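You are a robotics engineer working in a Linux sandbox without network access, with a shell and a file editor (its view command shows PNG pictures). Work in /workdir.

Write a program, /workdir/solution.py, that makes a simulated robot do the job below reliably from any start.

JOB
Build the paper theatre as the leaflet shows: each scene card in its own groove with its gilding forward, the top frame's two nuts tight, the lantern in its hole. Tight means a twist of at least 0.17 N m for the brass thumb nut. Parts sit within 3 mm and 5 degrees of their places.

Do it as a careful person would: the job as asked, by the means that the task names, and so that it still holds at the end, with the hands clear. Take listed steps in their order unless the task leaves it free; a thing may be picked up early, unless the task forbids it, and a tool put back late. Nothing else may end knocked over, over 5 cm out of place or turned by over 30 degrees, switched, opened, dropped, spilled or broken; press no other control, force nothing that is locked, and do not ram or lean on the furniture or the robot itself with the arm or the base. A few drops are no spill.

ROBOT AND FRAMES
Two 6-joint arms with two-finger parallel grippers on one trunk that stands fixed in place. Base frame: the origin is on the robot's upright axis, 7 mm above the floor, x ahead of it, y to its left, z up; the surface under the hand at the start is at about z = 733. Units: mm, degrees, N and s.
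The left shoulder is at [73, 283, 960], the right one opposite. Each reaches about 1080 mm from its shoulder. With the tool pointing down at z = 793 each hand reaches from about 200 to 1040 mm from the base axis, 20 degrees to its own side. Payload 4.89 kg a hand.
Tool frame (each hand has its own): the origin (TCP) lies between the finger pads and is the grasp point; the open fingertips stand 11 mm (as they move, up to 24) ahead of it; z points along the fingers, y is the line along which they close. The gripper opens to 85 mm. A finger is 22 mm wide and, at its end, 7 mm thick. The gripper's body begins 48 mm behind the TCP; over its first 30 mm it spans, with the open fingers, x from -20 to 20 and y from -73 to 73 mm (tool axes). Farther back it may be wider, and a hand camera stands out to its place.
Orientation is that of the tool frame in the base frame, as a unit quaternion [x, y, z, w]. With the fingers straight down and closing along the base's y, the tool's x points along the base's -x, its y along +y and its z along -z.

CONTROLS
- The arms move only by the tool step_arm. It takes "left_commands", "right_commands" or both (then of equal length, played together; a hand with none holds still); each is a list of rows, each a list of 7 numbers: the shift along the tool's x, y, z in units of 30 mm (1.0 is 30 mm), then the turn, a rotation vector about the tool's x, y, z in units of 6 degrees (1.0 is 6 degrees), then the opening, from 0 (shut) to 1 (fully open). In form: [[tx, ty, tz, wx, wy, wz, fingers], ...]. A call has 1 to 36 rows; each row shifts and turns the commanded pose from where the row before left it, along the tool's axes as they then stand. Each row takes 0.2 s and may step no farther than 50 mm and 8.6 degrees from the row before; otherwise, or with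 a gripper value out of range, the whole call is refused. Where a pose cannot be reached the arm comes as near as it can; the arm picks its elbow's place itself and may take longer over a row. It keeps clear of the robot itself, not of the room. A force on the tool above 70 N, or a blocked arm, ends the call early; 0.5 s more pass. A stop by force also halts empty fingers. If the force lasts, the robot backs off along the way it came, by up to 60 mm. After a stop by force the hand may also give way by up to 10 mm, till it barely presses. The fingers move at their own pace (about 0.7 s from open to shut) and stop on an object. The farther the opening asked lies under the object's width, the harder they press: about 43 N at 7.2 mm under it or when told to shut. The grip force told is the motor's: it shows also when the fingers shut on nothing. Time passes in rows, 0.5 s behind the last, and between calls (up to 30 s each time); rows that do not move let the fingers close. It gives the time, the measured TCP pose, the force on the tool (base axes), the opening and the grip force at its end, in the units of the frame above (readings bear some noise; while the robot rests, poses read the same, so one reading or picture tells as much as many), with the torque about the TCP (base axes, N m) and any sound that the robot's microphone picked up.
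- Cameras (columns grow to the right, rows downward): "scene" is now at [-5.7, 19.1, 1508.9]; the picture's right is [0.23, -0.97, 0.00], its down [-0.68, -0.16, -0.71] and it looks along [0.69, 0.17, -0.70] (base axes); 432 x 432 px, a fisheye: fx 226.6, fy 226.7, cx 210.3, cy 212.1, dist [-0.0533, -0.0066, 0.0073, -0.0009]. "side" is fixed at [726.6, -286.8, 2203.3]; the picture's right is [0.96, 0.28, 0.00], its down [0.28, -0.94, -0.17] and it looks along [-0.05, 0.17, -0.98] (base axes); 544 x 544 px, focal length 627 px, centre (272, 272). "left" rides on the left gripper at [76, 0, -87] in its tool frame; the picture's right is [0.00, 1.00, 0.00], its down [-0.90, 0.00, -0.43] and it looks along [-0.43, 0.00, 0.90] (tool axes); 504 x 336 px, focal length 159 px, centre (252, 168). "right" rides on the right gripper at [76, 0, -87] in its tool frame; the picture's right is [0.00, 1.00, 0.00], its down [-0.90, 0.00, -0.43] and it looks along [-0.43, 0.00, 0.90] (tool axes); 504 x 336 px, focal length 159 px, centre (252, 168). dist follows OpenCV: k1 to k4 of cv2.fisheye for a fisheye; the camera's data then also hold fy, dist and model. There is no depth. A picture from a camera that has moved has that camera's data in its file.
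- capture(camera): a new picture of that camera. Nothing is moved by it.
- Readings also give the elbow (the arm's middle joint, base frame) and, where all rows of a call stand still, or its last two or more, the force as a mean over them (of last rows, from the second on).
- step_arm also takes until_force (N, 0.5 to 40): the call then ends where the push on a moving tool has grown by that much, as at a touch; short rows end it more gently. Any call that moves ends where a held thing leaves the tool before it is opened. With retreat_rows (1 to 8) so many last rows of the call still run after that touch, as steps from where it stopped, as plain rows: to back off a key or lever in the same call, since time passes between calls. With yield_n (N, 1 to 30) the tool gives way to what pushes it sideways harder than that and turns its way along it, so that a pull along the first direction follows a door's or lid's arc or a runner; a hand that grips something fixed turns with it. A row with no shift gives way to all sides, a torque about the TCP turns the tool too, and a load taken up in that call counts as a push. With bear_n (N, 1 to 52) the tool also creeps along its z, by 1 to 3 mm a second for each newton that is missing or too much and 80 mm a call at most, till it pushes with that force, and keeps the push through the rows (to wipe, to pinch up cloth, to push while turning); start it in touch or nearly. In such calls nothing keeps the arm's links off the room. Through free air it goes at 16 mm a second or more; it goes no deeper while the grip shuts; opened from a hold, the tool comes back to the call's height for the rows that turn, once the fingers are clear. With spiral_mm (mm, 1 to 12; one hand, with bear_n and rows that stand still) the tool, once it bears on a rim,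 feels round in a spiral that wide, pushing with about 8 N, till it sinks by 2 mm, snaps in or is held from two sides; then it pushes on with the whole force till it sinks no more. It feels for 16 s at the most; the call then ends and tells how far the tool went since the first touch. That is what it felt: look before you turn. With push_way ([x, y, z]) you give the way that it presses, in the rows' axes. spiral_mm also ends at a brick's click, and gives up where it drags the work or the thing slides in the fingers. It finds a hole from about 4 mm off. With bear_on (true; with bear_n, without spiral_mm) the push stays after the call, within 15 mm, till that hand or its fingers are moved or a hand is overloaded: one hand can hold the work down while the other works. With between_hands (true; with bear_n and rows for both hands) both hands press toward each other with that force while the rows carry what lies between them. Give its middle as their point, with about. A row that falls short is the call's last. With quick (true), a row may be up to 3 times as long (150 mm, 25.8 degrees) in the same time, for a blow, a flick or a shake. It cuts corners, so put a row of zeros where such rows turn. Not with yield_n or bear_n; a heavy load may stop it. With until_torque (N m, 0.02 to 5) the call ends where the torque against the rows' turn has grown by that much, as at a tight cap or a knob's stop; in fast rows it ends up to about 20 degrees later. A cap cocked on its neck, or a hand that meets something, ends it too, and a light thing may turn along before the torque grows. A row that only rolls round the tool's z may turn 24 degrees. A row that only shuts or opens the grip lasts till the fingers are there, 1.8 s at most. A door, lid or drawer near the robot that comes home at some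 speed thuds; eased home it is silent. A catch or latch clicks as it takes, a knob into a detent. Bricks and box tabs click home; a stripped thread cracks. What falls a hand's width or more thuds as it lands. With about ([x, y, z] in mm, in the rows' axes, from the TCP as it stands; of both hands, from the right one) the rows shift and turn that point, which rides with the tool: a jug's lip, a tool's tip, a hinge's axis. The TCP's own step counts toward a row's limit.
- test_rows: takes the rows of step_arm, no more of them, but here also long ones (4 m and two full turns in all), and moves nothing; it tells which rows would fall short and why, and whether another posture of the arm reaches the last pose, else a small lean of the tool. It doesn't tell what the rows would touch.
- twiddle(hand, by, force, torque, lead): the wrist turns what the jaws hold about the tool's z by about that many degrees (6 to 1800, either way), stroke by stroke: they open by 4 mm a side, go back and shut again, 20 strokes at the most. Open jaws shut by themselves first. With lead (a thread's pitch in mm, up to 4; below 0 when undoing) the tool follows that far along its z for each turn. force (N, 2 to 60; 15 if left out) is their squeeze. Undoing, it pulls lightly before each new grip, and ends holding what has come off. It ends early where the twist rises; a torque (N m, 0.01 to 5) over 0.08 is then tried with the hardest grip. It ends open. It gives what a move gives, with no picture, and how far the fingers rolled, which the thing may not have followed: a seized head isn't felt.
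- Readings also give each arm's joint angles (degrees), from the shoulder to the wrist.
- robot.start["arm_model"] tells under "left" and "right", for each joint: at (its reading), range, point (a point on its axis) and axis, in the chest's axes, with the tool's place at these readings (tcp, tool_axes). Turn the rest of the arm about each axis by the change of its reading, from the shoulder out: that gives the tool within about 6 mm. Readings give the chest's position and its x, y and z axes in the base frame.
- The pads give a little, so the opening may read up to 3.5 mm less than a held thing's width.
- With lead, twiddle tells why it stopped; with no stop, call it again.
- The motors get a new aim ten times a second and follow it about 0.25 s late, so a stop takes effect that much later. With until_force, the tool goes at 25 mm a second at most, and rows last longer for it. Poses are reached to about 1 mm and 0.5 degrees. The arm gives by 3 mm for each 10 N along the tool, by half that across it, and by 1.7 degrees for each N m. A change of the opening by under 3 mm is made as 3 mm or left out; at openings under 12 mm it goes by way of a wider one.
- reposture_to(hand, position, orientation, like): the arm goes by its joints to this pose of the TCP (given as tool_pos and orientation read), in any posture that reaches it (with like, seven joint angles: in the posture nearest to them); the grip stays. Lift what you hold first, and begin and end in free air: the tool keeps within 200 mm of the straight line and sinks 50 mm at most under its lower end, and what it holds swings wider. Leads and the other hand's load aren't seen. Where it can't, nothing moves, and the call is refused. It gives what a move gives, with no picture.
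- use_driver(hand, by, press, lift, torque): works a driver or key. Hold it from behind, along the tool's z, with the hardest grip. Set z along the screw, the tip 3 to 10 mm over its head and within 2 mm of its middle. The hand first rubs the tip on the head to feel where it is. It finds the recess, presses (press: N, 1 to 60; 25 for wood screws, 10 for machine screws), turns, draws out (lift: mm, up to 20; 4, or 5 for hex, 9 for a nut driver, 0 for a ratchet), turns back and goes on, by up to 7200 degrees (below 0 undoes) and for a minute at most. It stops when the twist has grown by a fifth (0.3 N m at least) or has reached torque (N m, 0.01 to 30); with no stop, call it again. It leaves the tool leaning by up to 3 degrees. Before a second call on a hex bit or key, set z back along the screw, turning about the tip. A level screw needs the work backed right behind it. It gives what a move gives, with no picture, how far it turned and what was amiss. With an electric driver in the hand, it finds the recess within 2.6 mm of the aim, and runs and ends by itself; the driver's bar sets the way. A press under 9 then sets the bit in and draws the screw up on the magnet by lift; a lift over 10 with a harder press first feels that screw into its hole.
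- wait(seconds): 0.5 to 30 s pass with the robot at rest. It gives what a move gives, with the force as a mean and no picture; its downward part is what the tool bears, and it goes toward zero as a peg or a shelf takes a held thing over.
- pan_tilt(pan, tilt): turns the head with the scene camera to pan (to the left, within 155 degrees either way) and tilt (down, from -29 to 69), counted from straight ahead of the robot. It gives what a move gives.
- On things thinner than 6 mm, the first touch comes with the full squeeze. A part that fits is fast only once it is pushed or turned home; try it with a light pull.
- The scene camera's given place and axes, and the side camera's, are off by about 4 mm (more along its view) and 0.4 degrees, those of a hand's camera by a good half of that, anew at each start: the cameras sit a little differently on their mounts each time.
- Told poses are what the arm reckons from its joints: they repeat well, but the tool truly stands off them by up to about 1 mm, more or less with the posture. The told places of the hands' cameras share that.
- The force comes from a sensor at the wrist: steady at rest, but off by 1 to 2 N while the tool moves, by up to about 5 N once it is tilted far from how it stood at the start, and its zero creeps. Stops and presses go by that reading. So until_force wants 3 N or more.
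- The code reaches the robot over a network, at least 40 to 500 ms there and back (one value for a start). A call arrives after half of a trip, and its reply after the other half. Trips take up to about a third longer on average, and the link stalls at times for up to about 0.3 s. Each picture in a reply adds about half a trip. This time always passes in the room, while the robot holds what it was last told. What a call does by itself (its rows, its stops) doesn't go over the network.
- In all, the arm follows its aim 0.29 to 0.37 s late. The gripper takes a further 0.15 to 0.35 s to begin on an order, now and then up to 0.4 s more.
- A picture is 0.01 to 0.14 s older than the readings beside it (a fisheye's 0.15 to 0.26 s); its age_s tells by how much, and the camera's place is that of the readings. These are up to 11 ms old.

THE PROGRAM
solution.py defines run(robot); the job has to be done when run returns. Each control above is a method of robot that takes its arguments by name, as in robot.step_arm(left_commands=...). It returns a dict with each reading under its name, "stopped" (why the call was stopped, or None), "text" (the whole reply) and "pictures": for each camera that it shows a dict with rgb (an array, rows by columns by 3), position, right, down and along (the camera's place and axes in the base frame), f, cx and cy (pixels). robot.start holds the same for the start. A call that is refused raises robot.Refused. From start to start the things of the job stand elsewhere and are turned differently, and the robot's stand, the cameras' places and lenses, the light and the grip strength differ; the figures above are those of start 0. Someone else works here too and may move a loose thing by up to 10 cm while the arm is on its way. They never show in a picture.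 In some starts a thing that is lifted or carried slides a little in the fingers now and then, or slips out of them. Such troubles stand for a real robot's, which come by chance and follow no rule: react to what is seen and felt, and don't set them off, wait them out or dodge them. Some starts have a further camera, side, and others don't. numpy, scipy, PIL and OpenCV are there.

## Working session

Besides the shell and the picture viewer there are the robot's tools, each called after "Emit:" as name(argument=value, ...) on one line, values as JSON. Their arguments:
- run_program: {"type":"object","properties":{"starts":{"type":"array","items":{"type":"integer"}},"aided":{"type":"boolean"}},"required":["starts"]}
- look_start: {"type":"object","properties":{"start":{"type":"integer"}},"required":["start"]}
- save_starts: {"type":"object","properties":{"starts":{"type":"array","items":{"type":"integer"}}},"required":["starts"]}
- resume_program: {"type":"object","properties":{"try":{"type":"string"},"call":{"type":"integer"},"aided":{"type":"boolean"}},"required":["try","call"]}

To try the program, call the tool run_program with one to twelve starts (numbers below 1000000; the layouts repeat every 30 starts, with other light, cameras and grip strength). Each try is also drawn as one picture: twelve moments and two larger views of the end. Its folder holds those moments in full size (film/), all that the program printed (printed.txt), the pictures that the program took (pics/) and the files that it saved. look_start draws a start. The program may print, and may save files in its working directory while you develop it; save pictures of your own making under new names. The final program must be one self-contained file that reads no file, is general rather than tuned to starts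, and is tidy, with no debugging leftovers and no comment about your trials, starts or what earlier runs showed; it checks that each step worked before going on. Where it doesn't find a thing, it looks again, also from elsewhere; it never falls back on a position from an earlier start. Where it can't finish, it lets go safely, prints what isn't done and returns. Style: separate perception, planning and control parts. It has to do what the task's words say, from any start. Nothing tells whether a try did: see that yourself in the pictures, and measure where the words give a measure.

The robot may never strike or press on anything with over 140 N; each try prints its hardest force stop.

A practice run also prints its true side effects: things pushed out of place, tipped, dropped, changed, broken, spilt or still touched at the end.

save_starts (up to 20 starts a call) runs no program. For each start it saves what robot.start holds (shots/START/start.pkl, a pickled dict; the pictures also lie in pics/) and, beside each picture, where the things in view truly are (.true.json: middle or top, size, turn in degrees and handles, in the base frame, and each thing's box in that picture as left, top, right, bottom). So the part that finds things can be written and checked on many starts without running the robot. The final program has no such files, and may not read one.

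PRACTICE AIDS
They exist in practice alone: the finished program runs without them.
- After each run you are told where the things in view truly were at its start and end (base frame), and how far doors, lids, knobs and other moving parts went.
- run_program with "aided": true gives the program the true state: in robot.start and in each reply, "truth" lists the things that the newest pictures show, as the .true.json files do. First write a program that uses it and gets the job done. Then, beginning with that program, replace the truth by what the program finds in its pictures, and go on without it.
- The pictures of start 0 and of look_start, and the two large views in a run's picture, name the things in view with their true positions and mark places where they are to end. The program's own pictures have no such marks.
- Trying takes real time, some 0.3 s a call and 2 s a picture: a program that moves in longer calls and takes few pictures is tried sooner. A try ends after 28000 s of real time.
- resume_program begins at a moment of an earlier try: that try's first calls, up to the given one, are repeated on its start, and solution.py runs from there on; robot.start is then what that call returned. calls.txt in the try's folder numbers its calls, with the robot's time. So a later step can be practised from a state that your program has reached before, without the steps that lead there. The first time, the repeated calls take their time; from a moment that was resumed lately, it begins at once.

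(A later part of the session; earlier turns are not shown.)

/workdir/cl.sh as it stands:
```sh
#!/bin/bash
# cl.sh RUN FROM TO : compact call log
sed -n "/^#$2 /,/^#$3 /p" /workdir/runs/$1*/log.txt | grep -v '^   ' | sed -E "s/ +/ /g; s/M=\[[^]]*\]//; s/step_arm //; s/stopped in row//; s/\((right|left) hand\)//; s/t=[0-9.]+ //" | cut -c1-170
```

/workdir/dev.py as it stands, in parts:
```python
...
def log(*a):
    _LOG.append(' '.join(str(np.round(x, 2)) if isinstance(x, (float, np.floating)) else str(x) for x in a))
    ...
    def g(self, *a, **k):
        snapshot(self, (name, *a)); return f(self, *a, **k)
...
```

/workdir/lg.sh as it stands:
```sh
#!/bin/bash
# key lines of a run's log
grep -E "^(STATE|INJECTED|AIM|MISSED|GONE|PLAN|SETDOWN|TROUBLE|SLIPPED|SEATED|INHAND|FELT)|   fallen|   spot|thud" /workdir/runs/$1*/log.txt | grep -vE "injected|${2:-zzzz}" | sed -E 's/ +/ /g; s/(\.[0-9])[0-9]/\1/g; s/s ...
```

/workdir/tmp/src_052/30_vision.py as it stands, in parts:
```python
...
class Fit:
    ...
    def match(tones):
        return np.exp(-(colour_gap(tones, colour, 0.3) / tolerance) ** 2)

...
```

Emit:
run_program(starts=[33,41,42,43,45,46,47,48,49,50,51,52], aided=true)

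```text
start 33: the program ran to its end; ended at 1504 s after 476 calls; force stops 0; side effects: none; picture: runs/052_start33/film.png
truly, at the start (base frame, mm): grooved wall middle [701.0, 197.0, 786.0], turned 179.0 degrees; grooved wall middle [650.0, -272.0, 786.0], turned 179.0 degrees; sky scene card middle [600.0, -271.0, 781.0], turned -91.0 degrees; hill scene card middle [613.0, 199.0, 781.0], turned -91.0 degrees; town scene card middle [533.0, 201.0, 781.0], turned -91.0 degrees; forest scene card middle [562.0, -270.0, 781.0], turned -91.0 degrees; fence scene card middle [652.0, 198.0, 781.0], turned -91.0 degrees; curtain scene card middle [523.0, -269.0, 781.0], turned -91.0 degrees; arch scene card middle [572.0, 200.0, 781.0], turned -91.0 degrees; top frame middle [751.0, -280.0, 737.0], turned -85.0 degrees; toy street lantern middle [589.0, -391.0, 771.0], turned -91.0 degrees; brass thumb nut middle [655.0, 314.0, 740.0], turned -162.0 degrees; brass thumb nut middle [529.0, 346.0, 740.0], turned -61.0 degrees; theatre plinth middle [657.0, -37.0, 797.0], turned -91.0 degrees
truly, at the end (base frame, mm): grooved wall middle [674.0, 32.0, 791.0], turned -91.0 degrees; grooved wall middle [672.0, -106.0, 791.0], turned 89.0 degrees; sky scene card middle [721.0, -38.0, 794.0], turned -91.0 degrees; hill scene card middle [705.0, -38.0, 794.0], turned -91.0 degrees; town scene card middle [689.0, -37.0, 794.0], turned -91.0 degrees; forest scene card middle [673.0, -37.0, 794.0], turned -91.0 degrees; fence scene card middle [657.0, -37.0, 794.0], turned -91.0 degrees; curtain scene card middle [641.0, -37.0, 794.0], turned -91.0 degrees; arch scene card middle [625.0, -35.0, 794.0], turned -91.0 degrees; top frame middle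 [673.0, -38.0, 843.0], turned -91.0 degrees; toy street lantern middle [587.0, 6.0, 777.0], turned -101.0 degrees; brass thumb nut middle [671.0, -125.0, 854.0], turned 104.0 degrees; brass thumb nut middle [674.0, 51.0, 855.0], turned -101.0 degrees
The theatre is built.

start 41: the program ran to its end; ended at 1411 s after 509 calls; force stops 0; side effects: none; picture: runs/052_start41/film.png
truly, at the start (base frame, mm): grooved wall middle [811.0, 52.0, 803.0], turned 174.0 degrees; grooved wall middle [721.0, -411.0, 803.0], turned 174.0 degrees; sky scene card middle [672.0, -406.0, 798.0], turned -96.0 degrees; hill scene card middle [724.0, 61.0, 798.0], turned -96.0 degrees; town scene card middle [644.0, 70.0, 798.0], turned -96.0 degrees; forest scene card middle [634.0, -402.0, 798.0], turned -96.0 degrees; fence scene card middle [762.0, 57.0, 798.0], turned -96.0 degrees; curtain scene card middle [595.0, -398.0, 798.0], turned -96.0 degrees; arch scene card middle [683.0, 65.0, 798.0], turned -96.0 degrees; top frame middle [810.0, -453.0, 754.0], turned -97.0 degrees; toy street lantern middle [651.0, -525.0, 788.0], turned -96.0 degrees; brass thumb nut middle [817.0, 225.0, 757.0], turned 171.0 degrees; brass thumb nut middle [947.0, 105.0, 757.0], turned -84.0 degrees; theatre plinth middle [748.0, -178.0, 814.0], turned -96.0 degrees; leaflet middle [1059.0, -257.0, 882.0], turned -91.0 degrees
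truly, at the end (base frame, mm): grooved wall middle [773.0, -112.0, 808.0], turned -96.0 degrees; grooved wall middle [757.0, -249.0, 808.0], turned 84.0 degrees; sky scene card middle [812.0, -186.0, 811.0], turned -96.0 degrees; hill scene card middle [796.0, -184.0, 811.0], turned -96.0 degrees; town scene card middle [781.0, -182.0, 811.0], turned -96.0 degrees; forest scene card middle [765.0, -181.0, 811.0], turned -96.0 degrees; fence scene card middle [749.0, -179.0, 811.0], turned -96.0 degrees; curtain scene card middle [733.0, -177.0, 811.0], turned -96.0 degrees; arch scene card middle [718.0, -175.0, 811.0], turned -96.0 degrees; top frame middle [765.0, -180.0, 860.0], turned -96.0 degrees; toy street lantern middle [683.0, -129.0, 794.0], turned -95.0 degrees; brass thumb nut middle [774.0, -93.0, 872.0], turned 139.0 degrees; brass thumb nut middle [755.0, -268.0, 872.0], turned -86.0 degrees
The theatre is built.

start 42: the program ran to its end; ended at 1395 s after 456 calls; force stops 0; side effects: none; picture: runs/052_start42/film.png
truly, at the start (base frame, mm): grooved wall middle [700.0, 55.0, 798.0], turned 174.0 degrees; grooved wall middle [610.0, -408.0, 798.0], turned 174.0 degrees; sky scene card middle [561.0, -403.0, 793.0], turned -96.0 degrees; hill scene card middle [613.0, 64.0, 793.0], turned -96.0 degrees; town scene card middle [533.0, 73.0, 793.0], turned -96.0 degrees; forest scene card middle [522.0, -399.0, 793.0], turned -96.0 degrees; fence scene card middle [651.0, 60.0, 793.0], turned -96.0 degrees; curtain scene card middle [483.0, -394.0, 793.0], turned -96.0 degrees; arch scene card middle [572.0, 69.0, 793.0], turned -96.0 degrees; top frame middle [707.0, -467.0, 750.0], turned -95.0 degrees;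 toy street lantern middle [539.0, -521.0, 784.0], turned -96.0 degrees; brass thumb nut middle [528.0, 200.0, 752.0], turned -101.0 degrees; brass thumb nut middle [627.0, 269.0, 752.0], turned -103.0 degrees; theatre plinth middle [637.0, -175.0, 809.0], turned -96.0 degrees; leaflet middle [962.0, -261.0, 878.0], turned -88.0 degrees
truly, at the end (base frame, mm): grooved wall middle [661.0, -108.0, 803.0], turned -96.0 degrees; grooved wall middle [646.0, -245.0, 803.0], turned 84.0 degrees; sky scene card middle [701.0, -183.0, 806.0], turned -96.0 degrees; hill scene card middle [685.0, -181.0, 806.0], turned -96.0 degrees; town scene card middle [669.0, -179.0, 806.0], turned -96.0 degrees; forest scene card middle [653.0, -177.0, 806.0], turned -96.0 degrees; fence scene card middle [638.0, -174.0, 806.0], turned -96.0 degrees; curtain scene card middle [622.0, -173.0, 806.0], turned -96.0 degrees; arch scene card middle [606.0, -172.0, 806.0], turned -96.0 degrees; top frame middle [654.0, -177.0, 855.0], turned 84.0 degrees; toy street lantern middle [572.0, -125.0, 790.0], turned 174.0 degrees; brass thumb nut middle [644.0, -264.0, 867.0], turned -132.0 degrees; brass thumb nut middle [663.0, -89.0, 867.0], turned -144.0 degrees
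The theatre is built.

start 43: the program ran to its end; ended at 1570 s after 536 calls; force stops 0; side effects: none; picture: runs/052_start43/film.png
truly, at the start (base frame, mm): grooved wall middle [640.0, 177.0, 799.0], turned 179.0 degrees; grooved wall middle [595.0, -292.0, 799.0], turned 179.0 degrees; sky scene card middle [546.0, -292.0, 794.0], turned -91.0 degrees; hill scene card middle [552.0, 178.0, 794.0], turned -91.0 degrees; town scene card middle [472.0, 179.0, 794.0], turned -91.0 degrees; forest scene card middle [507.0, -291.0, 794.0], turned -91.0 degrees; fence scene card middle [591.0, 178.0, 794.0], turned -91.0 degrees; curtain scene card middle [468.0, -291.0, 794.0], turned -91.0 degrees; arch scene card middle [511.0, 179.0, 794.0], turned -91.0 degrees; top frame middle [775.0, -304.0, 750.0], turned -82.0 degrees; toy street lantern middle [536.0, -412.0, 784.0], turned -91.0 degrees; brass thumb nut middle [701.0, 413.0, 753.0], turned 76.0 degrees; brass thumb nut middle [468.0, -2.0, 753.0], turned 171.0 degrees; theatre plinth middle [600.0, -57.0, 810.0], turned -91.0 degrees; leaflet middle [880.0, 54.0, 878.0], turned -98.0 degrees; fibre paste jar lid middle [1015.0, 458.0, 808.0], turned -87.0 degrees
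truly, at the end (base frame, mm): grooved wall middle [617.0, 12.0, 804.0], turned -91.0 degrees; grooved wall middle [615.0, -126.0, 804.0], turned 89.0 degrees; sky scene card middle [664.0, -57.0, 807.0], turned -91.0 degrees; hill scene card middle [648.0, -58.0, 807.0], turned -91.0 degrees; town scene card middle [632.0, -57.0, 807.0], turned -91.0 degrees; forest scene card middle [616.0, -57.0, 807.0], turned -91.0 degrees; fence scene card middle [600.0, -56.0, 807.0], turned -91.0 degrees; curtain scene card middle [584.0, -56.0, 807.0], turned -91.0 degrees; arch scene card middle [568.0, -57.0, 807.0], turned -91.0 degrees; top frame middle [615.0, -56.0, 856.0], turned 89.0 degrees; toy street lantern middle [530.0, -13.0, 790.0], turned 29.0 degrees; brass thumb nut middle [617.0, 31.0, 868.0], turned 38.0 degrees; brass thumb nut middle [615.0, -145.0, 868.0], turned 144.0 degrees
The theatre is built.

start 45: the program ran to its end; ended at 1465 s after 459 calls; force stops 0; side effects: none; picture: runs/052_start45/film.png
truly, at the start (base frame, mm): grooved wall middle [791.0, 140.0, 786.0], turned 176.0 degrees; grooved wall middle [715.0, -326.0, 786.0], turned 176.0 degrees; sky scene card middle [666.0, -322.0, 781.0], turned -94.0 degrees; hill scene card middle [703.0, 147.0, 781.0], turned -94.0 degrees; town scene card middle [623.0, 153.0, 781.0], turned -94.0 degrees; forest scene card middle [627.0, -319.0, 781.0], turned -94.0 degrees; fence scene card middle [742.0, 144.0, 781.0], turned -94.0 degrees; curtain scene card middle [589.0, -316.0, 781.0], turned -94.0 degrees; arch scene card middle [662.0, 150.0, 781.0], turned -94.0 degrees; top frame middle [816.0, -429.0, 737.0], turned 81.0 degrees; toy street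 lantern middle [648.0, -441.0, 771.0], turned -94.0 degrees; brass thumb nut middle [582.0, 16.0, 740.0], turned -48.0 degrees; brass thumb nut middle [602.0, 269.0, 740.0], turned -116.0 degrees; theatre plinth middle [735.0, -91.0, 797.0], turned -94.0 degrees
truly, at the end (base frame, mm): grooved wall middle [757.0, -25.0, 791.0], turned -95.0 degrees; grooved wall middle [745.0, -162.0, 791.0], turned 85.0 degrees; sky scene card middle [798.0, -97.0, 794.0], turned -95.0 degrees; hill scene card middle [783.0, -96.0, 794.0], turned -95.0 degrees; town scene card middle [767.0, -95.0, 794.0], turned -95.0 degrees; forest scene card middle [751.0, -94.0, 794.0], turned -95.0 degrees; fence scene card middle [735.0, -93.0, 794.0], turned -95.0 degrees; curtain scene card middle [719.0, -91.0, 794.0], turned -95.0 degrees; arch scene card middle [703.0, -89.0, 794.0], turned -95.0 degrees; top frame middle [751.0, -92.0, 843.0], turned -94.0 degrees; toy street lantern middle [668.0, -44.0, 777.0], turned -95.0 degrees; brass thumb nut middle [743.0, -181.0, 854.0], turned -74.0 degrees; brass thumb nut middle [758.0, -5.0, 855.0], turned -123.0 degrees
The theatre is built.

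start 46: the program ran to its end; ended at 1458 s after 490 calls; force stops 0; side effects: none; picture: runs/052_start46/film.png
truly, at the start (base frame, mm): grooved wall middle [768.0, 223.0, 797.0], turned 180.0 degrees; grooved wall middle [727.0, -247.0, 797.0], turned 180.0 degrees; sky scene card middle [678.0, -247.0, 792.0], turned -90.0 degrees; hill scene card middle [679.0, 223.0, 792.0], turned -90.0 degrees; town scene card middle [599.0, 223.0, 792.0], turned -90.0 degrees; forest scene card middle [639.0, -247.0, 792.0], turned -90.0 degrees; fence scene card middle [718.0, 223.0, 792.0], turned -90.0 degrees; curtain scene card middle [600.0, -247.0, 792.0], turned -90.0 degrees; arch scene card middle [638.0, 223.0, 792.0], turned -90.0 degrees; top frame middle [852.0, -289.0, 748.0], turned -67.0 degrees; toy street lantern middle [669.0, -367.0, 782.0], turned -90.0 degrees; brass thumb nut middle [755.0, 419.0, 751.0], turned -17.0 degrees; brass thumb nut middle [890.0, 53.0, 751.0], turned -135.0 degrees; theatre plinth middle [729.0, -12.0, 808.0], turned -90.0 degrees
truly, at the end (base frame, mm): grooved wall middle [746.0, 57.0, 802.0], turned -90.0 degrees; grooved wall middle [745.0, -81.0, 802.0], turned 90.0 degrees; sky scene card middle [793.0, -13.0, 805.0], turned -90.0 degrees; hill scene card middle [777.0, -12.0, 805.0], turned -90.0 degrees; town scene card middle [761.0, -11.0, 805.0], turned -90.0 degrees; forest scene card middle [745.0, -11.0, 805.0], turned -90.0 degrees; fence scene card middle [729.0, -11.0, 805.0], turned -90.0 degrees; curtain scene card middle [713.0, -11.0, 805.0], turned -90.0 degrees; arch scene card middle [698.0, -11.0, 805.0], turned -90.0 degrees; top frame middle [745.0,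 -13.0, 854.0], turned -90.0 degrees; toy street lantern middle [658.0, 31.0, 788.0], turned -76.0 degrees; brass thumb nut middle [745.0, 76.0, 866.0], turned -56.0 degrees; brass thumb nut middle [744.0, -100.0, 866.0], turned -112.0 degrees
The theatre is built.

start 47: the program ran to its end; ended at 1423 s after 461 calls; force stops 0; side effects: none; picture: runs/052_start47/film.png
truly, at the start (base frame, mm): grooved wall middle [726.0, 306.0, 788.0], turned -173.0 degrees; grooved wall middle [740.0, -165.0, 788.0], turned -173.0 degrees; sky scene card middle [691.0, -171.0, 783.0], turned -83.0 degrees; hill scene card middle [639.0, 296.0, 783.0], turned -83.0 degrees; town scene card middle [559.0, 287.0, 783.0], turned -83.0 degrees; forest scene card middle [652.0, -175.0, 783.0], turned -83.0 degrees; fence scene card middle [677.0, 301.0, 783.0], turned -83.0 degrees; curtain scene card middle [614.0, -180.0, 783.0], turned -83.0 degrees; arch scene card middle [598.0, 292.0, 783.0], turned -83.0 degrees; top frame middle [896.0, -195.0, 739.0], turned 85.0 degrees; toy street lantern middle [696.0, -291.0, 774.0], turned -83.0 degrees; brass thumb nut middle [669.0, 413.0, 742.0], turned -10.0 degrees; brass thumb nut middle [770.0, 512.0, 742.0], turned -176.0 degrees; theatre plinth middle [715.0, 68.0, 799.0], turned -83.0 degrees
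truly, at the end (base frame, mm): grooved wall middle [724.0, 139.0, 793.0], turned -84.0 degrees; grooved wall middle [739.0, 2.0, 793.0], turned 96.0 degrees; sky scene card middle [779.0, 76.0, 796.0], turned -84.0 degrees; hill scene card middle [763.0, 74.0, 796.0], turned -84.0 degrees; town scene card middle [747.0, 72.0, 796.0], turned -84.0 degrees; forest scene card middle [731.0, 70.0, 796.0], turned -84.0 degrees; fence scene card middle [715.0, 69.0, 796.0], turned -84.0 degrees; curtain scene card middle [699.0, 66.0, 796.0], turned -84.0 degrees; arch scene card middle [684.0, 65.0, 796.0], turned -84.0 degrees; top frame middle [732.0, 70.0, 845.0], turned 96.0 degrees; toy street lantern middle [640.0, 102.0, 779.0], turned -83.0 degrees; brass thumb nut middle [741.0, -17.0, 857.0], turned 17.0 degrees; brass thumb nut middle [722.0, 158.0, 857.0], turned 145.0 degrees
The theatre is built.

start 48: the program ran to its end; ended at 1491 s after 451 calls; force stops 0; side effects: none; picture: runs/052_start48/film.png
truly, at the start (base frame, mm): grooved wall middle [691.0, 232.0, 799.0], turned -177.0 degrees; grooved wall middle [676.0, -240.0, 799.0], turned -177.0 degrees; sky scene card middle [627.0, -243.0, 794.0], turned -87.0 degrees; hill scene card middle [603.0, 227.0, 794.0], turned -87.0 degrees; town scene card middle [523.0, 222.0, 794.0], turned -87.0 degrees; forest scene card middle [588.0, -245.0, 794.0], turned -87.0 degrees; fence scene card middle [642.0, 229.0, 794.0], turned -87.0 degrees; curtain scene card middle [550.0, -247.0, 794.0], turned -87.0 degrees; arch scene card middle [562.0, 224.0, 794.0], turned -87.0 degrees; top frame middle [777.0, -255.0, 751.0], turned -84.0 degrees; toy street lantern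 middle [625.0, -363.0, 785.0], turned -87.0 degrees; brass thumb nut middle [517.0, 325.0, 753.0], turned -121.0 degrees; brass thumb nut middle [825.0, 63.0, 753.0], turned 74.0 degrees; theatre plinth middle [665.0, -5.0, 810.0], turned -87.0 degrees
truly, at the end (base frame, mm): grooved wall middle [678.0, 64.0, 804.0], turned -87.0 degrees; grooved wall middle [686.0, -74.0, 804.0], turned 93.0 degrees; sky scene card middle [729.0, -2.0, 807.0], turned -87.0 degrees; hill scene card middle [713.0, -3.0, 807.0], turned -87.0 degrees; town scene card middle [697.0, -4.0, 807.0], turned -87.0 degrees; forest scene card middle [682.0, -5.0, 807.0], turned -87.0 degrees; fence scene card middle [666.0, -6.0, 807.0], turned -87.0 degrees; curtain scene card middle [650.0, -7.0, 807.0], turned -87.0 degrees; arch scene card middle [634.0, -8.0, 807.0], turned -87.0 degrees; top frame middle [681.0, -5.0, 857.0], turned -87.0 degrees; toy street lantern middle [592.0, 33.0, 791.0], turned -86.0 degrees; brass thumb nut middle [677.0, 83.0, 868.0], turned -87.0 degrees; brass thumb nut middle [686.0, -93.0, 868.0], turned 114.0 degrees
The theatre is built.

start 49: the program ran to its end; ended at 1493 s after 480 calls; force stops 0; side effects: none; picture: runs/052_start49/film.png
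truly, at the start (base frame, mm): grooved wall middle [735.0, 284.0, 791.0], turned -179.0 degrees; grooved wall middle [702.0, -186.0, 791.0], turned -179.0 degrees; sky scene card middle [652.0, -187.0, 786.0], turned -89.0 degrees; hill scene card middle [647.0, 283.0, 786.0], turned -89.0 degrees; town scene card middle [567.0, 282.0, 786.0], turned -89.0 degrees; forest scene card middle [614.0, -187.0, 786.0], turned -89.0 degrees; fence scene card middle [686.0, 284.0, 786.0], turned -89.0 degrees; curtain scene card middle [575.0, -188.0, 786.0], turned -89.0 degrees; arch scene card middle [606.0, 282.0, 786.0], turned -89.0 degrees; top frame middle [839.0, -289.0, 743.0], turned -6.0 degrees; toy street lantern middle [645.0, -307.0, 777.0], turned -89.0 degrees; brass thumb nut middle [757.0, 187.0, 745.0], turned -113.0 degrees; brass thumb nut middle [852.0, 188.0, 745.0], turned -34.0 degrees; theatre plinth middle [700.0, 49.0, 802.0], turned -89.0 degrees
truly, at the end (base frame, mm): grooved wall middle [715.0, 119.0, 796.0], turned -89.0 degrees; grooved wall middle [717.0, -19.0, 796.0], turned 91.0 degrees; sky scene card middle [764.0, 50.0, 799.0], turned -89.0 degrees; hill scene card middle [748.0, 51.0, 799.0], turned -89.0 degrees; town scene card middle [732.0, 50.0, 799.0], turned -89.0 degrees; forest scene card middle [716.0, 50.0, 799.0], turned -89.0 degrees; fence scene card middle [700.0, 50.0, 799.0], turned -89.0 degrees; curtain scene card middle [684.0, 50.0, 799.0], turned -89.0 degrees; arch scene card middle [668.0, 49.0, 799.0], turned -89.0 degrees; top frame middle [716.0, 49.0, 849.0], turned -89.0 degrees; toy street lantern middle [628.0, 91.0, 783.0], turned -89.0 degrees; brass thumb nut middle [717.0, -38.0, 860.0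], turned -63.0 degrees; brass thumb nut middle [715.0, 138.0, 860.0], turned -72.0 degrees
The theatre is built.

start 50: the program ran to its end; ended at 811 s after 354 calls; force stops 0; side effects: none; picture: runs/052_start50/film.png
truly, at the start (base frame, mm): grooved wall middle [702.0, 168.0, 794.0], turned -174.0 degrees; grooved wall middle [712.0, -303.0, 794.0], turned -174.0 degrees; sky scene card middle [663.0, -308.0, 789.0], turned -84.0 degrees; hill scene card middle [614.0, 159.0, 789.0], turned -84.0 degrees; town scene card middle [535.0, 151.0, 789.0], turned -84.0 degrees; forest scene card middle [624.0, -312.0, 789.0], turned -84.0 degrees; fence scene card middle [653.0, 163.0, 789.0], turned -84.0 degrees; curtain scene card middle [585.0, -317.0, 789.0], turned -84.0 degrees; arch scene card middle [573.0, 155.0, 789.0], turned -84.0 degrees; top frame middle [911.0, -268.0, 745.0], turned -84.0 degrees; toy street lantern middle [667.0, -429.0, 779.0], turned -84.0 degrees; brass thumb nut middle [569.0, -79.0, 748.0], turned -20.0 degrees; brass thumb nut middle [800.0, 72.0, 748.0], turned 90.0 degrees; theatre plinth middle [689.0, -69.0, 805.0], turned -84.0 degrees; leaflet middle [961.0, 86.0, 873.0], turned -82.0 degrees
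truly, at the end (base frame, mm): grooved wall middle [698.0, 1.0, 799.0], turned -84.0 degrees; grooved wall middle [713.0, -136.0, 799.0], turned 96.0 degrees; sky scene card middle [753.0, -64.0, 802.0], turned -84.0 degrees; hill scene card middle [737.0, -65.0, 802.0], turned -84.0 degrees; town scene card middle [721.0, -67.0, 802.0], turned -84.0 degrees; forest scene card middle [705.0, -67.0, 802.0], turned -84.0 degrees; fence scene card middle [689.0, -70.0, 802.0], turned -84.0 degrees; curtain scene card middle [673.0, -70.0, 802.0], turned -84.0 degrees; arch scene card middle [616.0, 162.0, 761.0], turned -84.0 degrees; top frame middle [911.0, -268.0, 745.0], turned -84.0 degrees; toy street lantern middle [667.0, -429.0, 779.0], turned -84.0 degrees; brass thumb nut middle [569.0, -79.0, 748.0], turned -20.0 degrees; brass thumb nut middle [800.0, 72.0, 748.0], turned 90.0 degrees
Stopped at the arch card: the part cannot be reached.
Not done: the arch card, the top frame, the right nut, the left nut, tightening the nuts, the lantern.

start 51: the program ran to its end; ended at 1535 s after 464 calls; force stops 0; side effects: none; picture: runs/052_start51/film.png
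truly, at the start (base frame, mm): grooved wall middle [813.0, 105.0, 795.0], turned 175.0 degrees; grooved wall middle [734.0, -360.0, 795.0], turned 175.0 degrees; sky scene card middle [685.0, -356.0, 790.0], turned -95.0 degrees; hill scene card middle [726.0, 113.0, 790.0], turned -95.0 degrees; town scene card middle [646.0, 119.0, 790.0], turned -95.0 degrees; forest scene card middle [646.0, -352.0, 790.0], turned -95.0 degrees; fence scene card middle [765.0, 109.0, 790.0], turned -95.0 degrees; curtain scene card middle [608.0, -349.0, 790.0], turned -95.0 degrees; arch scene card middle [685.0, 116.0, 790.0], turned -95.0 degrees; top frame middle [840.0, -475.0, 747.0], turned -92.0 degrees; toy street lantern middle [666.0, -475.0, 781.0], turned -95.0 degrees; brass thumb nut middle [670.0, 277.0, 749.0], turned 128.0 degrees; brass thumb nut middle [940.0, 198.0, 749.0], turned 23.0 degrees; theatre plinth middle [756.0, -126.0, 806.0], turned -95.0 degrees
truly, at the end (base frame, mm): grooved wall middle [779.0, -58.0, 800.0], turned -95.0 degrees; grooved wall middle [766.0, -196.0, 800.0], turned 85.0 degrees; sky scene card middle [820.0, -132.0, 803.0], turned -95.0 degrees; hill scene card middle [804.0, -130.0, 803.0], turned -95.0 degrees; town scene card middle [788.0, -129.0, 803.0], turned -95.0 degrees; forest scene card middle [772.0, -126.0, 803.0], turned -95.0 degrees; fence scene card middle [756.0, -125.0, 803.0], turned -95.0 degrees; curtain scene card middle [740.0, -125.0, 803.0], turned -95.0 degrees; arch scene card middle [725.0, -122.0, 803.0], turned -95.0 degrees; top frame middle [773.0, -127.0, 853.0], turned -95.0 degrees; toy street lantern middle [690.0, -78.0, 787.0], turned -95.0 degrees; brass thumb nut middle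 [780.0, -39.0, 864.0], turned 77.0 degrees; brass thumb nut middle [764.0, -215.0, 864.0], turned -40.0 degrees
The theatre is built.

start 52: the program ran to its end; ended at 1409 s after 470 calls; force stops 0; side effects: none; picture: runs/052_start52/film.png
truly, at the start (base frame, mm): grooved wall middle [715.0, 111.0, 784.0], turned 174.0 degrees; grooved wall middle [622.0, -351.0, 784.0], turned 174.0 degrees; sky scene card middle [574.0, -346.0, 779.0], turned -96.0 degrees; hill scene card middle [628.0, 121.0, 779.0], turned -96.0 degrees; town scene card middle [548.0, 130.0, 779.0], turned -96.0 degrees; forest scene card middle [535.0, -341.0, 779.0], turned -96.0 degrees; fence scene card middle [667.0, 117.0, 779.0], turned -96.0 degrees; curtain scene card middle [496.0, -337.0, 779.0], turned -96.0 degrees; arch scene card middle [587.0, 126.0, 779.0], turned -96.0 degrees; top frame middle [736.0, -415.0, 736.0], turned -95.0 degrees; toy street lantern middle [551.0, -464.0, 770.0], turned -96.0 degrees; brass thumb nut middle [528.0, -44.0, 738.0], turned -147.0 degrees; brass thumb nut middle [853.0, 46.0, 738.0], turned 99.0 degrees; theatre plinth middle [651.0, -118.0, 795.0], turned -96.0 degrees; leaflet middle [972.0, -278.0, 864.0], turned -98.0 degrees
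truly, at the end (base frame, mm): grooved wall middle [675.0, -51.0, 789.0], turned -96.0 degrees; grooved wall middle [660.0, -189.0, 789.0], turned 84.0 degrees; sky scene card middle [715.0, -126.0, 792.0], turned -96.0 degrees; hill scene card middle [699.0, -123.0, 792.0], turned -96.0 degrees; town scene card middle [683.0, -121.0, 792.0], turned -96.0 degrees; forest scene card middle [667.0, -121.0, 792.0], turned -96.0 degrees; fence scene card middle [652.0, -118.0, 792.0], turned -96.0 degrees; curtain scene card middle [636.0, -116.0, 792.0], turned -96.0 degrees; arch scene card middle [620.0, -115.0, 792.0], turned -97.0 degrees; top frame middle [668.0, -120.0, 842.0], turned 84.0 degrees; toy street lantern middle [586.0, -68.0, 776.0], turned 24.0 degrees; brass thumb nut middle [658.0, -207.0, 853.0], turned 172.0 degrees; brass thumb nut middle [677.0, -32.0, 853.0], turned 57.0 degrees
The theatre is built.
```

```bash
cd /workdir && python3 sm.py 052
```

```text
052_start33 [wall 1@23 p1 h2 ] | lantern@446 [] cpu 28.21
052_start41 [wall 1@23 p1 h2 ] [card fence@199 p1 h1 gone202] [nut -1@320 p2 h1 EVENT#332] [nut 1@367 p2 h1 gone371] | lantern@483 [] cpu 47.12
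052_start42  | lantern@430 [] cpu 29.51
052_start43 [wall 1@23 p1 h2 ] [card hill@112 p2 h1 EVENT#120] [frame@302 p2 h1 EVENT#314] | lantern@511 [] cpu 41.83
052_start45  | lantern@429 [] cpu 28.79
052_start46 [wall 1@23 p2 h1 EVENT#30] [wall -1@62 p1 h2 ] | lantern@459 [] cpu 42.84
052_start47  | lantern@432 [] cpu 27.97
052_start48  | lantern@426 [] cpu 29.61
052_start49  | lantern@451 [] cpu 28.22
052_start50 [wall 1@23 p1 h2 ] [card town@145 p1 h2 ] [card arch@269 p35 h0 EVENT#277 EVENT#294 noplan noplan noplan noplan noplan noplan noplan noplan noplan noplan noplan noplan noplan noplan noplan noplan noplan noplan noplan noplan noplan noplan noplan noplan noplan noplan noplan noplan noplan noplan noplan noplan noplan] | card arch@269 ["TROUBLE ('the part cannot be reached',) ['g:1959', 'fit_card:1812', 'fit:1791', 'fetch:1681']"] cpu 64.0
052_start51 [card hill@95 p2 h1 EVENT#105] | lantern@439 [] cpu 42.05
052_start52 [nut 1@332 p2 h1 EVENT#340] | lantern@445 [] cpu 32.53
```

```bash
cd /workdir && ./lg.sh 052_start50 'NONE' | sed -n '/arch/,$p' | cut -c1-140; grep NONE runs/052_start50/log.txt | tail -1; ./cl.sh 052_start50 276 277;  ./cl.sh 052_start50 293 294; for s in 33 41 43; do ./cl.sh 052_start$s 30 50 | grep -E "LINEUP|TOUCH|bear|INHAND|SEATED" | cut -c1-130; done
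```

```text
STATE 269 ('fit_card', 'arch')
PLAN arch [-93.9 235.7 72.6 0.1 -1.5 0.1] left grasp [-0. 15. 12.5] pick -83.9 put -89.9 lean 0.0 -0.0
AIM arch [-0.0 0.9 -0.9] 2 2 arch scene card
SLIPPED ('the part slipped out of the left hand',) ['take:1583', 'move:1368', '_play2:2017', 'play:1357']
 spot Card [280, 282, 284] [569.3 155.3] 288;
 fallen Card [280, 282, 284] [658.2 164.4 753.7] tilt 84 207;
PLAN arch [-96.5 235.9 72.7 0. -3.6 0.3] left grasp [-0. 15. 12.5] pick -83.8 put -89.9 lean 0.0 -0.0
AIM arch [-0.4 0.6 -0.8] 3 4 arch scene card
SLIPPED ('the part slipped out of the left hand',) ['take:1583', 'move:1368', '_play2:2017', 'play:1357']
 spot Card [297, 299, 301] [468.4 128.4] 146; [578. 140.3] 20;
 fallen Card [297, 299, 301] [616.1 162.3 761.0] tilt 90 488; [616.1 162.3 761.0] tilt 90 488; [616.1 162.2 761.0] tilt 90 488;
 spot Card [304, 306, 308]
 fallen Card [304, 306, 308]
 spot Card [311, 313, 315] [553.4 180.0] 49; [582.4 203.7] 49;
 fallen Card [311, 313, 315] [615.8 161.5 760.7] tilt 89 456; [658.5 164.2 758.2 ] tilt 88 332; [661.9 163.5 755.8] tilt 86 238;
 spot Card [318, 320, 322] [638.1 148.1 ] 48;
 fallen Card [318, 320, 322]
 spot Card [326, 328, 330] [ 628.4 -271.8] 81; [673.4 90.8] 67; [ 675.9 -204.6] 89; [ 656.1 -273.1] 57; [ 599.9 -273.3] 97; [532.9 105.5] 35
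 fallen Card [326, 328, 330] [616.5 163.9 760.4] tilt 90 441; [616.5 164.0 760.2] tilt 90 349; [ 628.6 -310.9 760.5] tilt 87 169;
 spot Card [334, 336, 338] [622.3 585.1] 49; [820.1 580.9] 46;
 fallen Card [334, 336, 338]
 spot Card [342, 344, 346] [721.2 93.6] 92; [ 679.5 -246.3] 71; [640.9 120.9] 54; [ 723.1 -219.6] 53;
 fallen Card [342, 344, 346]
 spot Card [349, 351, 353] [ 636.9 -319.6] 84; [ 691.1 -311.4] 42;
 fallen Card [349, 351, 353] [ 668.9 -306.7 756.3 ] tilt 88 280; [ 668.9 -306.7 756.3] tilt 88 278; [ 616.7 -311.1 765.3] tilt 88 178;
TROUBLE ('the part cannot be reached',) ['g:1959', 'fit_card:1812', 'fit:1791', 'fetch:1681']
PLAN arch-FALLEN [  -1.39 -233.69   -0.5    -0.96   87.83   -0.65] NONE
#276 left n=5 p=[570.8 170.5 843.8] w=2.8 F=[2.3 0.7 0.8]  G=30.0 
#277 left n=17 p=[570.5 170.6 869.4] w=0.0 F=[ 0.3 -0.3 0. ]  G=27.1  5 : the held thing left the tool 
#293 left n=5 p=[568.5 170. 843.9] w=3.2 F=[ 3.6 -0.2 0.4]  G=28.9 
#294 left n=16 p=[567.1 169.7 897.6] w=0.0 F=[ 0.4 0.6 -0.2]  G=27.0  10 : the held thing left the tool 
INHAND Wall 32 [ 0. -0.87 0.13] TRUE wall off [ 0.03 -0.21 -0.18] tilt 1 est [-0.78 -0. -0.4 ]
LINEUP [646.4 33.06 832.06]
#41 left n=15 {'until_force': 4} p=[647.1 32.7 839. ] w=14.1 F=[1.4 0.6 0.7]  G=40.8  13 : TOUCH 
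#42 left n=5 {'bear_n': 5} p=[646.9 32.7 839. ] w=14.1 F=[2.8 0.4 3.9]  G=41.1 
INHAND Wall 44 [-0.21 -0.73 0.15] TRUE wall off [-0.75 -1.19 -1.05] tilt 1 est [-0.62 0.17 -0.41]
LINEUP [646.22 33.27 832.25]
INHAND Wall 38 [-0.13 2.2 0.08] TRUE wall off [0.99 0.61 1.5 ] tilt 2 est [1.57 0.15 0.49]
LINEUP [ 744.45 -108.89 848.37]
#47 left n=15 {'until_force': 4} p=[ 744.2 -109.2 856.8] w=14.0 F=[-1.4 0.6 0.5]  G=32.0  11 : TOUCH 
#48 left n=5 {'bear_n': 5} p=[ 743.8 -109.2 856.4] w=14.0 F=[-3.1 2.1 4. ]  G=32.1 
INHAND Wall 50 [-0.04 2.11 0.04] TRUE wall off [0.84 0.61 1.09] tilt 1 est [1.26 0. 0.86]
LINEUP [ 744.17 -108.95 848.84]
#59 left n=15 {'until_force': 4} p=[ 744.1 -108.8 856.8] w=14.0 F=[-0.6 1.6 1.3]  G=32.0  13 : TOUCH 
#60 left n=5 {'bear_n': 5} p=[ 744. -108.7 853.4] w=14.0 F=[-0.3 1.3 0. ]  G=32.0 
#62 left n=7 {'until_force': 4} p=[ 744. -109. 850.1] w=14.0 F=[-0.2 0.9 1.2]  G=31.5  4 : TOUCH 
#63 left n=5 {'bear_n': 5} p=[ 743.9 -109. 850.1] w=14.0 F=[0. 0.8 4.3]  G=31.3 
SEATED wall [-0.29 -0.84 -0.2 -0.14 0.03 -0.08]
INHAND Wall 78 [ 0.08 -0.1 0. ] TRUE wall off [ 0.62 -0.82 -0.54] tilt 0 est [ 0.3 -0.12 -0.27]
LINEUP [ 728.79 -245.19 849.64]
#88 right n=8 {'until_force': 4} p=[ 729. -245.2 849.6] w=14.0 F=[-0.2 -0.2 1.9]  G=31.7  6 : TOUCH 
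#89 right n=5 {'bear_n': 5} p=[ 729.1 -245.2 849.6] w=14.0 F=[-1.3 -0.2 7. ]  G=31.5 
SEATED wall [ 0.61 -0.16 -0.32 0.04 -0.08 -0.03]
INHAND Card 102 [ 0.09 -0.64 0. ] TRUE card off [ 0.5 -0.78 -0.37] tilt 0 est [-0.35 -0.09 2.7 ]
LINEUP [ 809.79 -200.51 868.37]
#118 right n=30 {'until_force': 3} p=[ 812.3 -185.6 877.4] w=0.0 F=[ 0. -0.3 1. ]  G=25.5  29 : TOUCH 
INHAND Card 129 [ 0.04 -0.78 -0.01] TRUE card off [-0.98 0.04 0.36] tilt 1 est [-0.46 -0.06 -0.98]
LINEUP [ 793.7 -197.51 864.51]
#145 right n=30 {'until_force': 3} p=[ 796.1 -182.7 877.4] w=0.0 F=[ 0.2 -0.2 1.2]  G=22.1  28 : TOUCH 
INHAND Card 156 [ 0.03 -0.02 -0.01] TRUE card off [-0.5 0.12 0.32] tilt 0 est [-0.16 -0.07 -1.66]
LINEUP [ 778.26 -195.95 862.19]
#172 right n=30 {'until_force': 3} p=[ 779.7 -181.6 877.5] w=0.0 F=[0.2 0.1 1. ]  G=21.8  28 : TOUCH 
INHAND Card 182 [-0.01 -0.83 0.03] TRUE card off [-0.44 -0.41 -0.07] tilt 0 est [-0.31 -0.05 2.91]
LINEUP [ 762.84 -193.58 868.75]
#198 right n=30 {'until_force': 3} p=[ 765.1 -179.8 877.4] w=0.0 F=[ 0. -0.4 1.2]  G=25.7  29 : TOUCH 
INHAND Card 208 [ 0.26 -0.47 -0.1 ] TRUE card off [-0.6 -0.98 -1.02] tilt 0 est [-0.2 -0.17 -1.67]
LINEUP [ 747.16 -193.04 863.68]
#224 right n=30 {'until_force': 3} p=[ 748.5 -177.4 877.3] w=0.0 F=[ 0.2 -0.2 0.5]  G=22.4  29 : TOUCH 
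INHAND Card 235 [-0.11 -0.14 0.02] TRUE card off [-0.17 -0.19 -0.36] tilt 0 est [ 0.07 0.01 -1.27]
LINEUP [ 731.25 -191.21 865.02]
#251 right n=30 {'until_force': 3} p=[ 733. -176.1 877.5] w=0.0 F=[ 0.1 -0.3 1.2]  G=21.7  29 : TOUCH 
INHAND Card 263 [ 0.1 -1.1 -0.08] TRUE card off [-0.65 -0.08 0.02] tilt 0 est [-0.19 -0.11 3.27]
LINEUP [ 715.33 -188.38 869.06]
#279 right n=30 {'until_force': 3} p=[ 716.4 -174.6 877.6] w=0.0 F=[0.1 0. 0.7]  G=22.6  29 : TOUCH 
INHAND Frame 290 [-0.8 0.04 0.1 ] TRUE frame off [ 0.82 0.31 -1.13] tilt 0 est [-0.03 0.32 0.36]
INHAND Frame 292 [-1.27 -0.04 0.14] TRUE frame off [-0.01 -0.07 -0.92] tilt 1 est [-0.14 0.14 0.7 ]
INHAND Frame 294 [-1.19 0.06 0.04] TRUE frame off [ 0.26 0.35 -0.86] tilt 1 est [-0.13 0.27 0.74]
LINEUP [ 821.17 -184.55 883.02]
#303 right n=17 {'until_force': 4} p=[ 822. -184.1 891.2] w=16.0 F=[ 0.2 -0.5 0.4]  G=31.7  4 : TOUCH 
#304 right n=5 {'bear_n': 5} p=[ 822.1 -184.1 890.9] w=16.0 F=[ 0.6 -0.5 4. ]  G=31.6 
#309 right n=31 {'until_force': 3} p=[ 771.1 -113.4 888.4] w=0.0 F=[ 0.1 -0.6 1. ]  G=24.0  29 : TOUCH 
#313 right n=30 {'until_force': 3} p=[ 757.6 -244.5 888.5] w=0.0 F=[-0.1 -0.4 0.8]  G=23.5  29 : TOUCH 
#317 right n=29 {'until_force': 3} p=[ 770.9 -114.1 888.3] w=0.0 F=[0. 0.2 0.8]  G=24.3  29 : TOUCH 
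SEATED frame [ 0.24 0.06 -0.17 -0. 0.18 0.26]
INHAND Nut 331 [ 0.02 0.01 -0.01] TRUE nut off [-0.07 0.59 -0.11] tilt 1 est [-0. 0.05 -0.03]
INHAND Nut 349 [-0. -0.08 0. ] TRUE nut off [0.75 0.69 0.76] tilt 0 est [ 0.04 -0.01 0.13]
INHAND Nut 351 [-0. -0.03 0. ] TRUE nut off [-0.04 1.02 1.73] tilt 1 est [-0.01 -0.05 0.31]
INHAND Nut 353 [ 0.01 0.01 -0. ] TRUE nut off [0.08 0.92 1.33] tilt 1 est [-0.02 -0.06 0.51]
LINEUP [ 747.38 -262.71 902.5 ]
#361 left n=8 {'until_force': 4} p=[ 747.7 -262.7 902.3] w=24.8 F=[-0.1 -0.5 1.6]  G=31.4  4 : TOUCH 
#362 left n=5 {'bear_n': 5} p=[ 747.7 -262.6 902.3] w=24.8 F=[ 0.2 -0.8 4.3]  G=32.4 
SEATED nut [ 0.1 -0.25 1.16 -0.01 0.02 -0. ]
INHAND Nut 387 [ 0. -0.05 0. ] TRUE nut off [ 0.65 0.91 -0.3 ] tilt 0 est [ 0.05 0.02 -0.25]
INHAND Nut 389 [-0.01 -0.03 -0. ] TRUE nut off [-0.91 0.58 0.2 ] tilt 0 est [ 0.05 -0.04 -0.52]
INHAND Nut 391 [ 0. -0.01 -0. ] TRUE nut off [0.32 0.74 0.4 ] tilt 0 est [ 0.02 -0.02 -0.41]
LINEUP [774.67 -93.39 898.9 ]
#399 left n=7 {'until_force': 4} p=[774.5 -92.7 898.9] w=24.8 F=[-0.3 1.2 1.2]  G=31.8  4 : TOUCH 
#400 left n=5 {'bear_n': 5} p=[774.5 -92.7 898.9] w=24.8 F=[-0.6 1. 4.8]  G=31.9 
SEATED nut [ 0.4 -0.47 1.1 0.01 -0.01 -0. ]
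INHAND Lantern 493 [ 0.15 -0.97 0. ] TRUE lantern off [-0.9 0.06 0.07] tilt 0 est [-0.44 -0.11 -0.58]
INHAND Lantern 495 [ 0.18 -1.16 0. ] TRUE lantern off [-0.77 -0.57 -0.33] tilt 1 est [-0.53 -0.12 -0.56]
LINEUP [ 680.37 -128.71 831.79]
#503 right n=7 {'until_force': 4} p=[ 680.4 -128.6 833.1] w=14.4 F=[ 0.6 -0.8 1.3]  G=31.9  5 : TOUCH 
#504 right n=5 {'bear_n': 5} p=[ 680.5 -128.5 833.1] w=14.4 F=[-0.2 -0.9 4.7]  G=31.8 
SEATED lantern [ 0.53 0.22 0.54 -0.01 -0.03 -0. ]
INHAND Wall 32 [0.19 1.18 0.02] TRUE wall off [ 8.55 -0.41 25.2 ] tilt 1 est [ 7.19 -0.26 23.57]
LINEUP [594.48 12.18 867.32]
#41 left n=14 {'until_force': 4} p=[595.5 11.7 871.3] w=14.0 F=[ 0.3 -0.3 0.8]  G=21.3  14 : TOUCH 
#42 left n=5 {'bear_n': 5} p=[595.3 11.5 871.2] w=14.0 F=[ 1.6 -0.2 3. ]  G=21.0 
INHAND Wall 44 [-0.02 -0.34 0.04] TRUE wall off [ 8.88 -0.27 25.67] tilt 1 est [ 9.11 -0.05 24.05]
LINEUP [598.17 11.82 868.17]
```

```bash
cd /workdir && cat > cl.sh <<'E'
#!/bin/bash
# cl.sh RUN FROM TO : compact call log
awk -v a=$2 -v b=$3 '/^#/{n=substr($1,2)+0} n>=a&&n<=b' /workdir/runs/$1*/log.txt | grep -v '^   ' | sed -E "s/ +/ /g; s/M=\[[^]]*\]//; s/step_arm //; s/stopped in row//; s/\((right|left) hand\)//; s/t=[0-9.]+ //" | cut -c1-170
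E
cat > tmp/s1.py <<'E'
import glob,re,numpy as np
for d in sorted(glob.glob('runs/0[2-5]*/log.txt')):
    L=open(d).read().split('\n'); g=None; kind=''
    for l in L:
        if l.startswith('PLAN'): kind=l.split()[1]
        m=re.match(r'#(\d+) t=([\d.]+) (\w+) step_arm n=(\d+).*p=\[([^]]*)\] w=([\d.]+) F=\[([^]]*)\].*G=([\d.]+)(.*)',l)
        if not m: continue
        p=np.array(m[5].split(),float); G=float(m[8])
        if G<5: g=None
        elif g is None: g=(p,np.array(m[7].split(),float),G,float(m[2]))
        if 'left the tool' in l and g: print(d[5:-8].replace('start',''),kind,np.round(p-g[0]),'dt',round(float(m[2])-g[3],1),'F',g[1][0],'G',g[2])
E
python3 tmp/s1.py
```

```text
027_11 forest [-0. -0. 69.] dt 3.1 F 0.4 G 17.5
027_11 forest [-0. -0. 39.] dt 2.0 F 1.2 G 17.6
027_19 frame [-0. -0. 40.] dt 2.1 F -0.1 G 25.8
027_19 nut [ -4. -22. 148.] dt 4.6 F -0.7 G 25.5
027_20 lantern [-46. 342. 144.] dt 6.5 F -0.4 G 37.9
028_21 wall [-0.  0. 38.] dt 2.3 F 0.4 G 23.0
028_22 sky [-1.  0. 30.] dt 1.7 F 0.2 G 31.7
028_24 forest [ 1.  0. 27.] dt 1.6 F 0.6 G 15.5
028_29 hill [-0.  0. 54.] dt 2.4 F 0.4 G 21.4
028_29 frame [-42. 119. 162.] dt 5.4 F 0.6 G 25.8
028_29 lantern [ -6. 112. 144.] dt 4.2 F 1.1 G 26.1
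028_31 frame [-32.  34. 163.] dt 5.2 F 0.0 G 37.8
028_32 fence [-1.  0. 56.] dt 2.5 F 0.8 G 38.7
033_35 nut [ 12. -85. 150.] dt 4.8 F 1.1 G 32.4
033_39 wall [-0.  0. 39.] dt 2.0 F -0.2 G 41.7
033_39 wall [-0.  0. 46.] dt 2.3 F 0.0 G 41.7
033_39 sky [-1.  0. 37.] dt 1.9 F 1.3 G 36.7
033_43 wall [ -0.   9. 153.] dt 5.6 F -0.1 G 20.7
037_43 wall [  0.  -2. 154.] dt 5.4 F -0.3 G 21.0
052_41 nut [-110. -198.  151.] dt 5.3 F -1.1 G 31.8
052_43 hill [-0. -0. 27.] dt 1.6 F 0.0 G 16.6
052_43 frame [-41.   1. 163.] dt 4.8 F -0.2 G 21.2
052_46 wall [-0.  0. 65.] dt 2.8 F 0.5 G 44.6
052_50 arch [-0.  0. 26.] dt 1.6 F 2.3 G 30.0
052_50 arch [-1. -0. 54.] dt 2.5 F 3.6 G 28.9
052_51 hill [-0.  0. 27.] dt 1.8 F 0.0 G 31.9
052_52 nut [-0.  0. 40.] dt 2.3 F -0.5 G 30.4
```

```bash
cd /workdir && cat tmp/f1.py; grep -H "   fallen" runs/03[0-7]*/log.txt | grep -E "Lantern|Card" | sed -E 's/runs.//; s/.log.txt: +fallen//; s/ +/ /g' | cut -c1-80
```

```text
import off
from off import *
import time,sys
ims=[]; _c=climb; SC=[]
def c2(*a):
    r=_c(*a); SC.append(r); return r
off.climb=c2
CASES=(('028_start32',(187,189),'fence',0),('027_start20',(452,454),'lantern',0),('027_start20',(457,459),'lantern',0),('026_start10',(520,522,524),'lantern','021_start10'),('028_start31',(274,276),'frame',0),('020_start10',(90,92),'wall',0))
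if len(sys.argv)>1: CASES=[(a.split(':')[0],eval(a.split(':')[1]),a.split(':')[2],0) for a in sys.argv[1:]]
for r,ns,kind,src in CASES:
    V=views(r); vs=[V[n] for n in ns]; sc=scene_at(src or r,ns[0])
    if src:
        for v in vs: v.grey=states(src)[423][2]
    B=sc.boxes(but=sc.known(kind)); sh=SHAPES[kind]; SC.clear()
    t=time.time(); F=spot_fallen(vs,fallen_pattern(kind),sc.table,B); t=time.time()-t
    def err(pose):
        c=apply(pose,(0,0,sh.boxes[0].pose[2,3])); T=min([t for v in vs for t in tr(v,kind)],key=lambda t:norm(t['centre']-c)); return c-T['centre'],round(np.degrees(np.arccos(pose[2,2]))),T['tilt']
    print(r,kind,f'{t:.1f}s',*[f'{s:.2f}@{norm(err(p)[0]):.1f}' for s,p in sorted(SC,key=lambda e:-e[0])], err(max(SC,key=lambda e:e[0])[1]) if SC else '')
    for f in F[:2]: print('    ',f'merit {f.merit:.0f} sup {f.support:.2f}',*err(f.pose))
    if F: overlay(vs[-1],sh,F[0].pose,B); ims.append(crop_at(vs[-1],apply(F[0].pose,(0,0,sh.boxes[0].pose[2,3])),75,3,True))
if ims: sheet(ims,3)
031_start22 Lantern [430, 432, 434] [ 574.66 -468.47 743.89] tilt 78 153; [ 574.
031_start22 Lantern [494, 496, 498] [ 522.33 -421.49 749.82] tilt 67 108; [ 522.
032_start22 Lantern [430, 432, 434]
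032_start22 Lantern [496, 498, 500] [ 512.78 -355.94 756.17] tilt 90 156; [ 512.
032_start22 Lantern [565, 567, 569] [ 525.44 -317.3 756.06] tilt 89 101; [ 525.4
032_start22 Lantern [647, 649, 651] [ 531.35 -239.99 738.08] tilt 89 85; [ 531.2
033_start38 Card [141, 143, 145]
033_start38 Card [148, 150, 152]
033_start38 Card [156, 158, 160]
033_start39 Card [131, 133, 135]
033_start39 Card [248, 250, 252]
```

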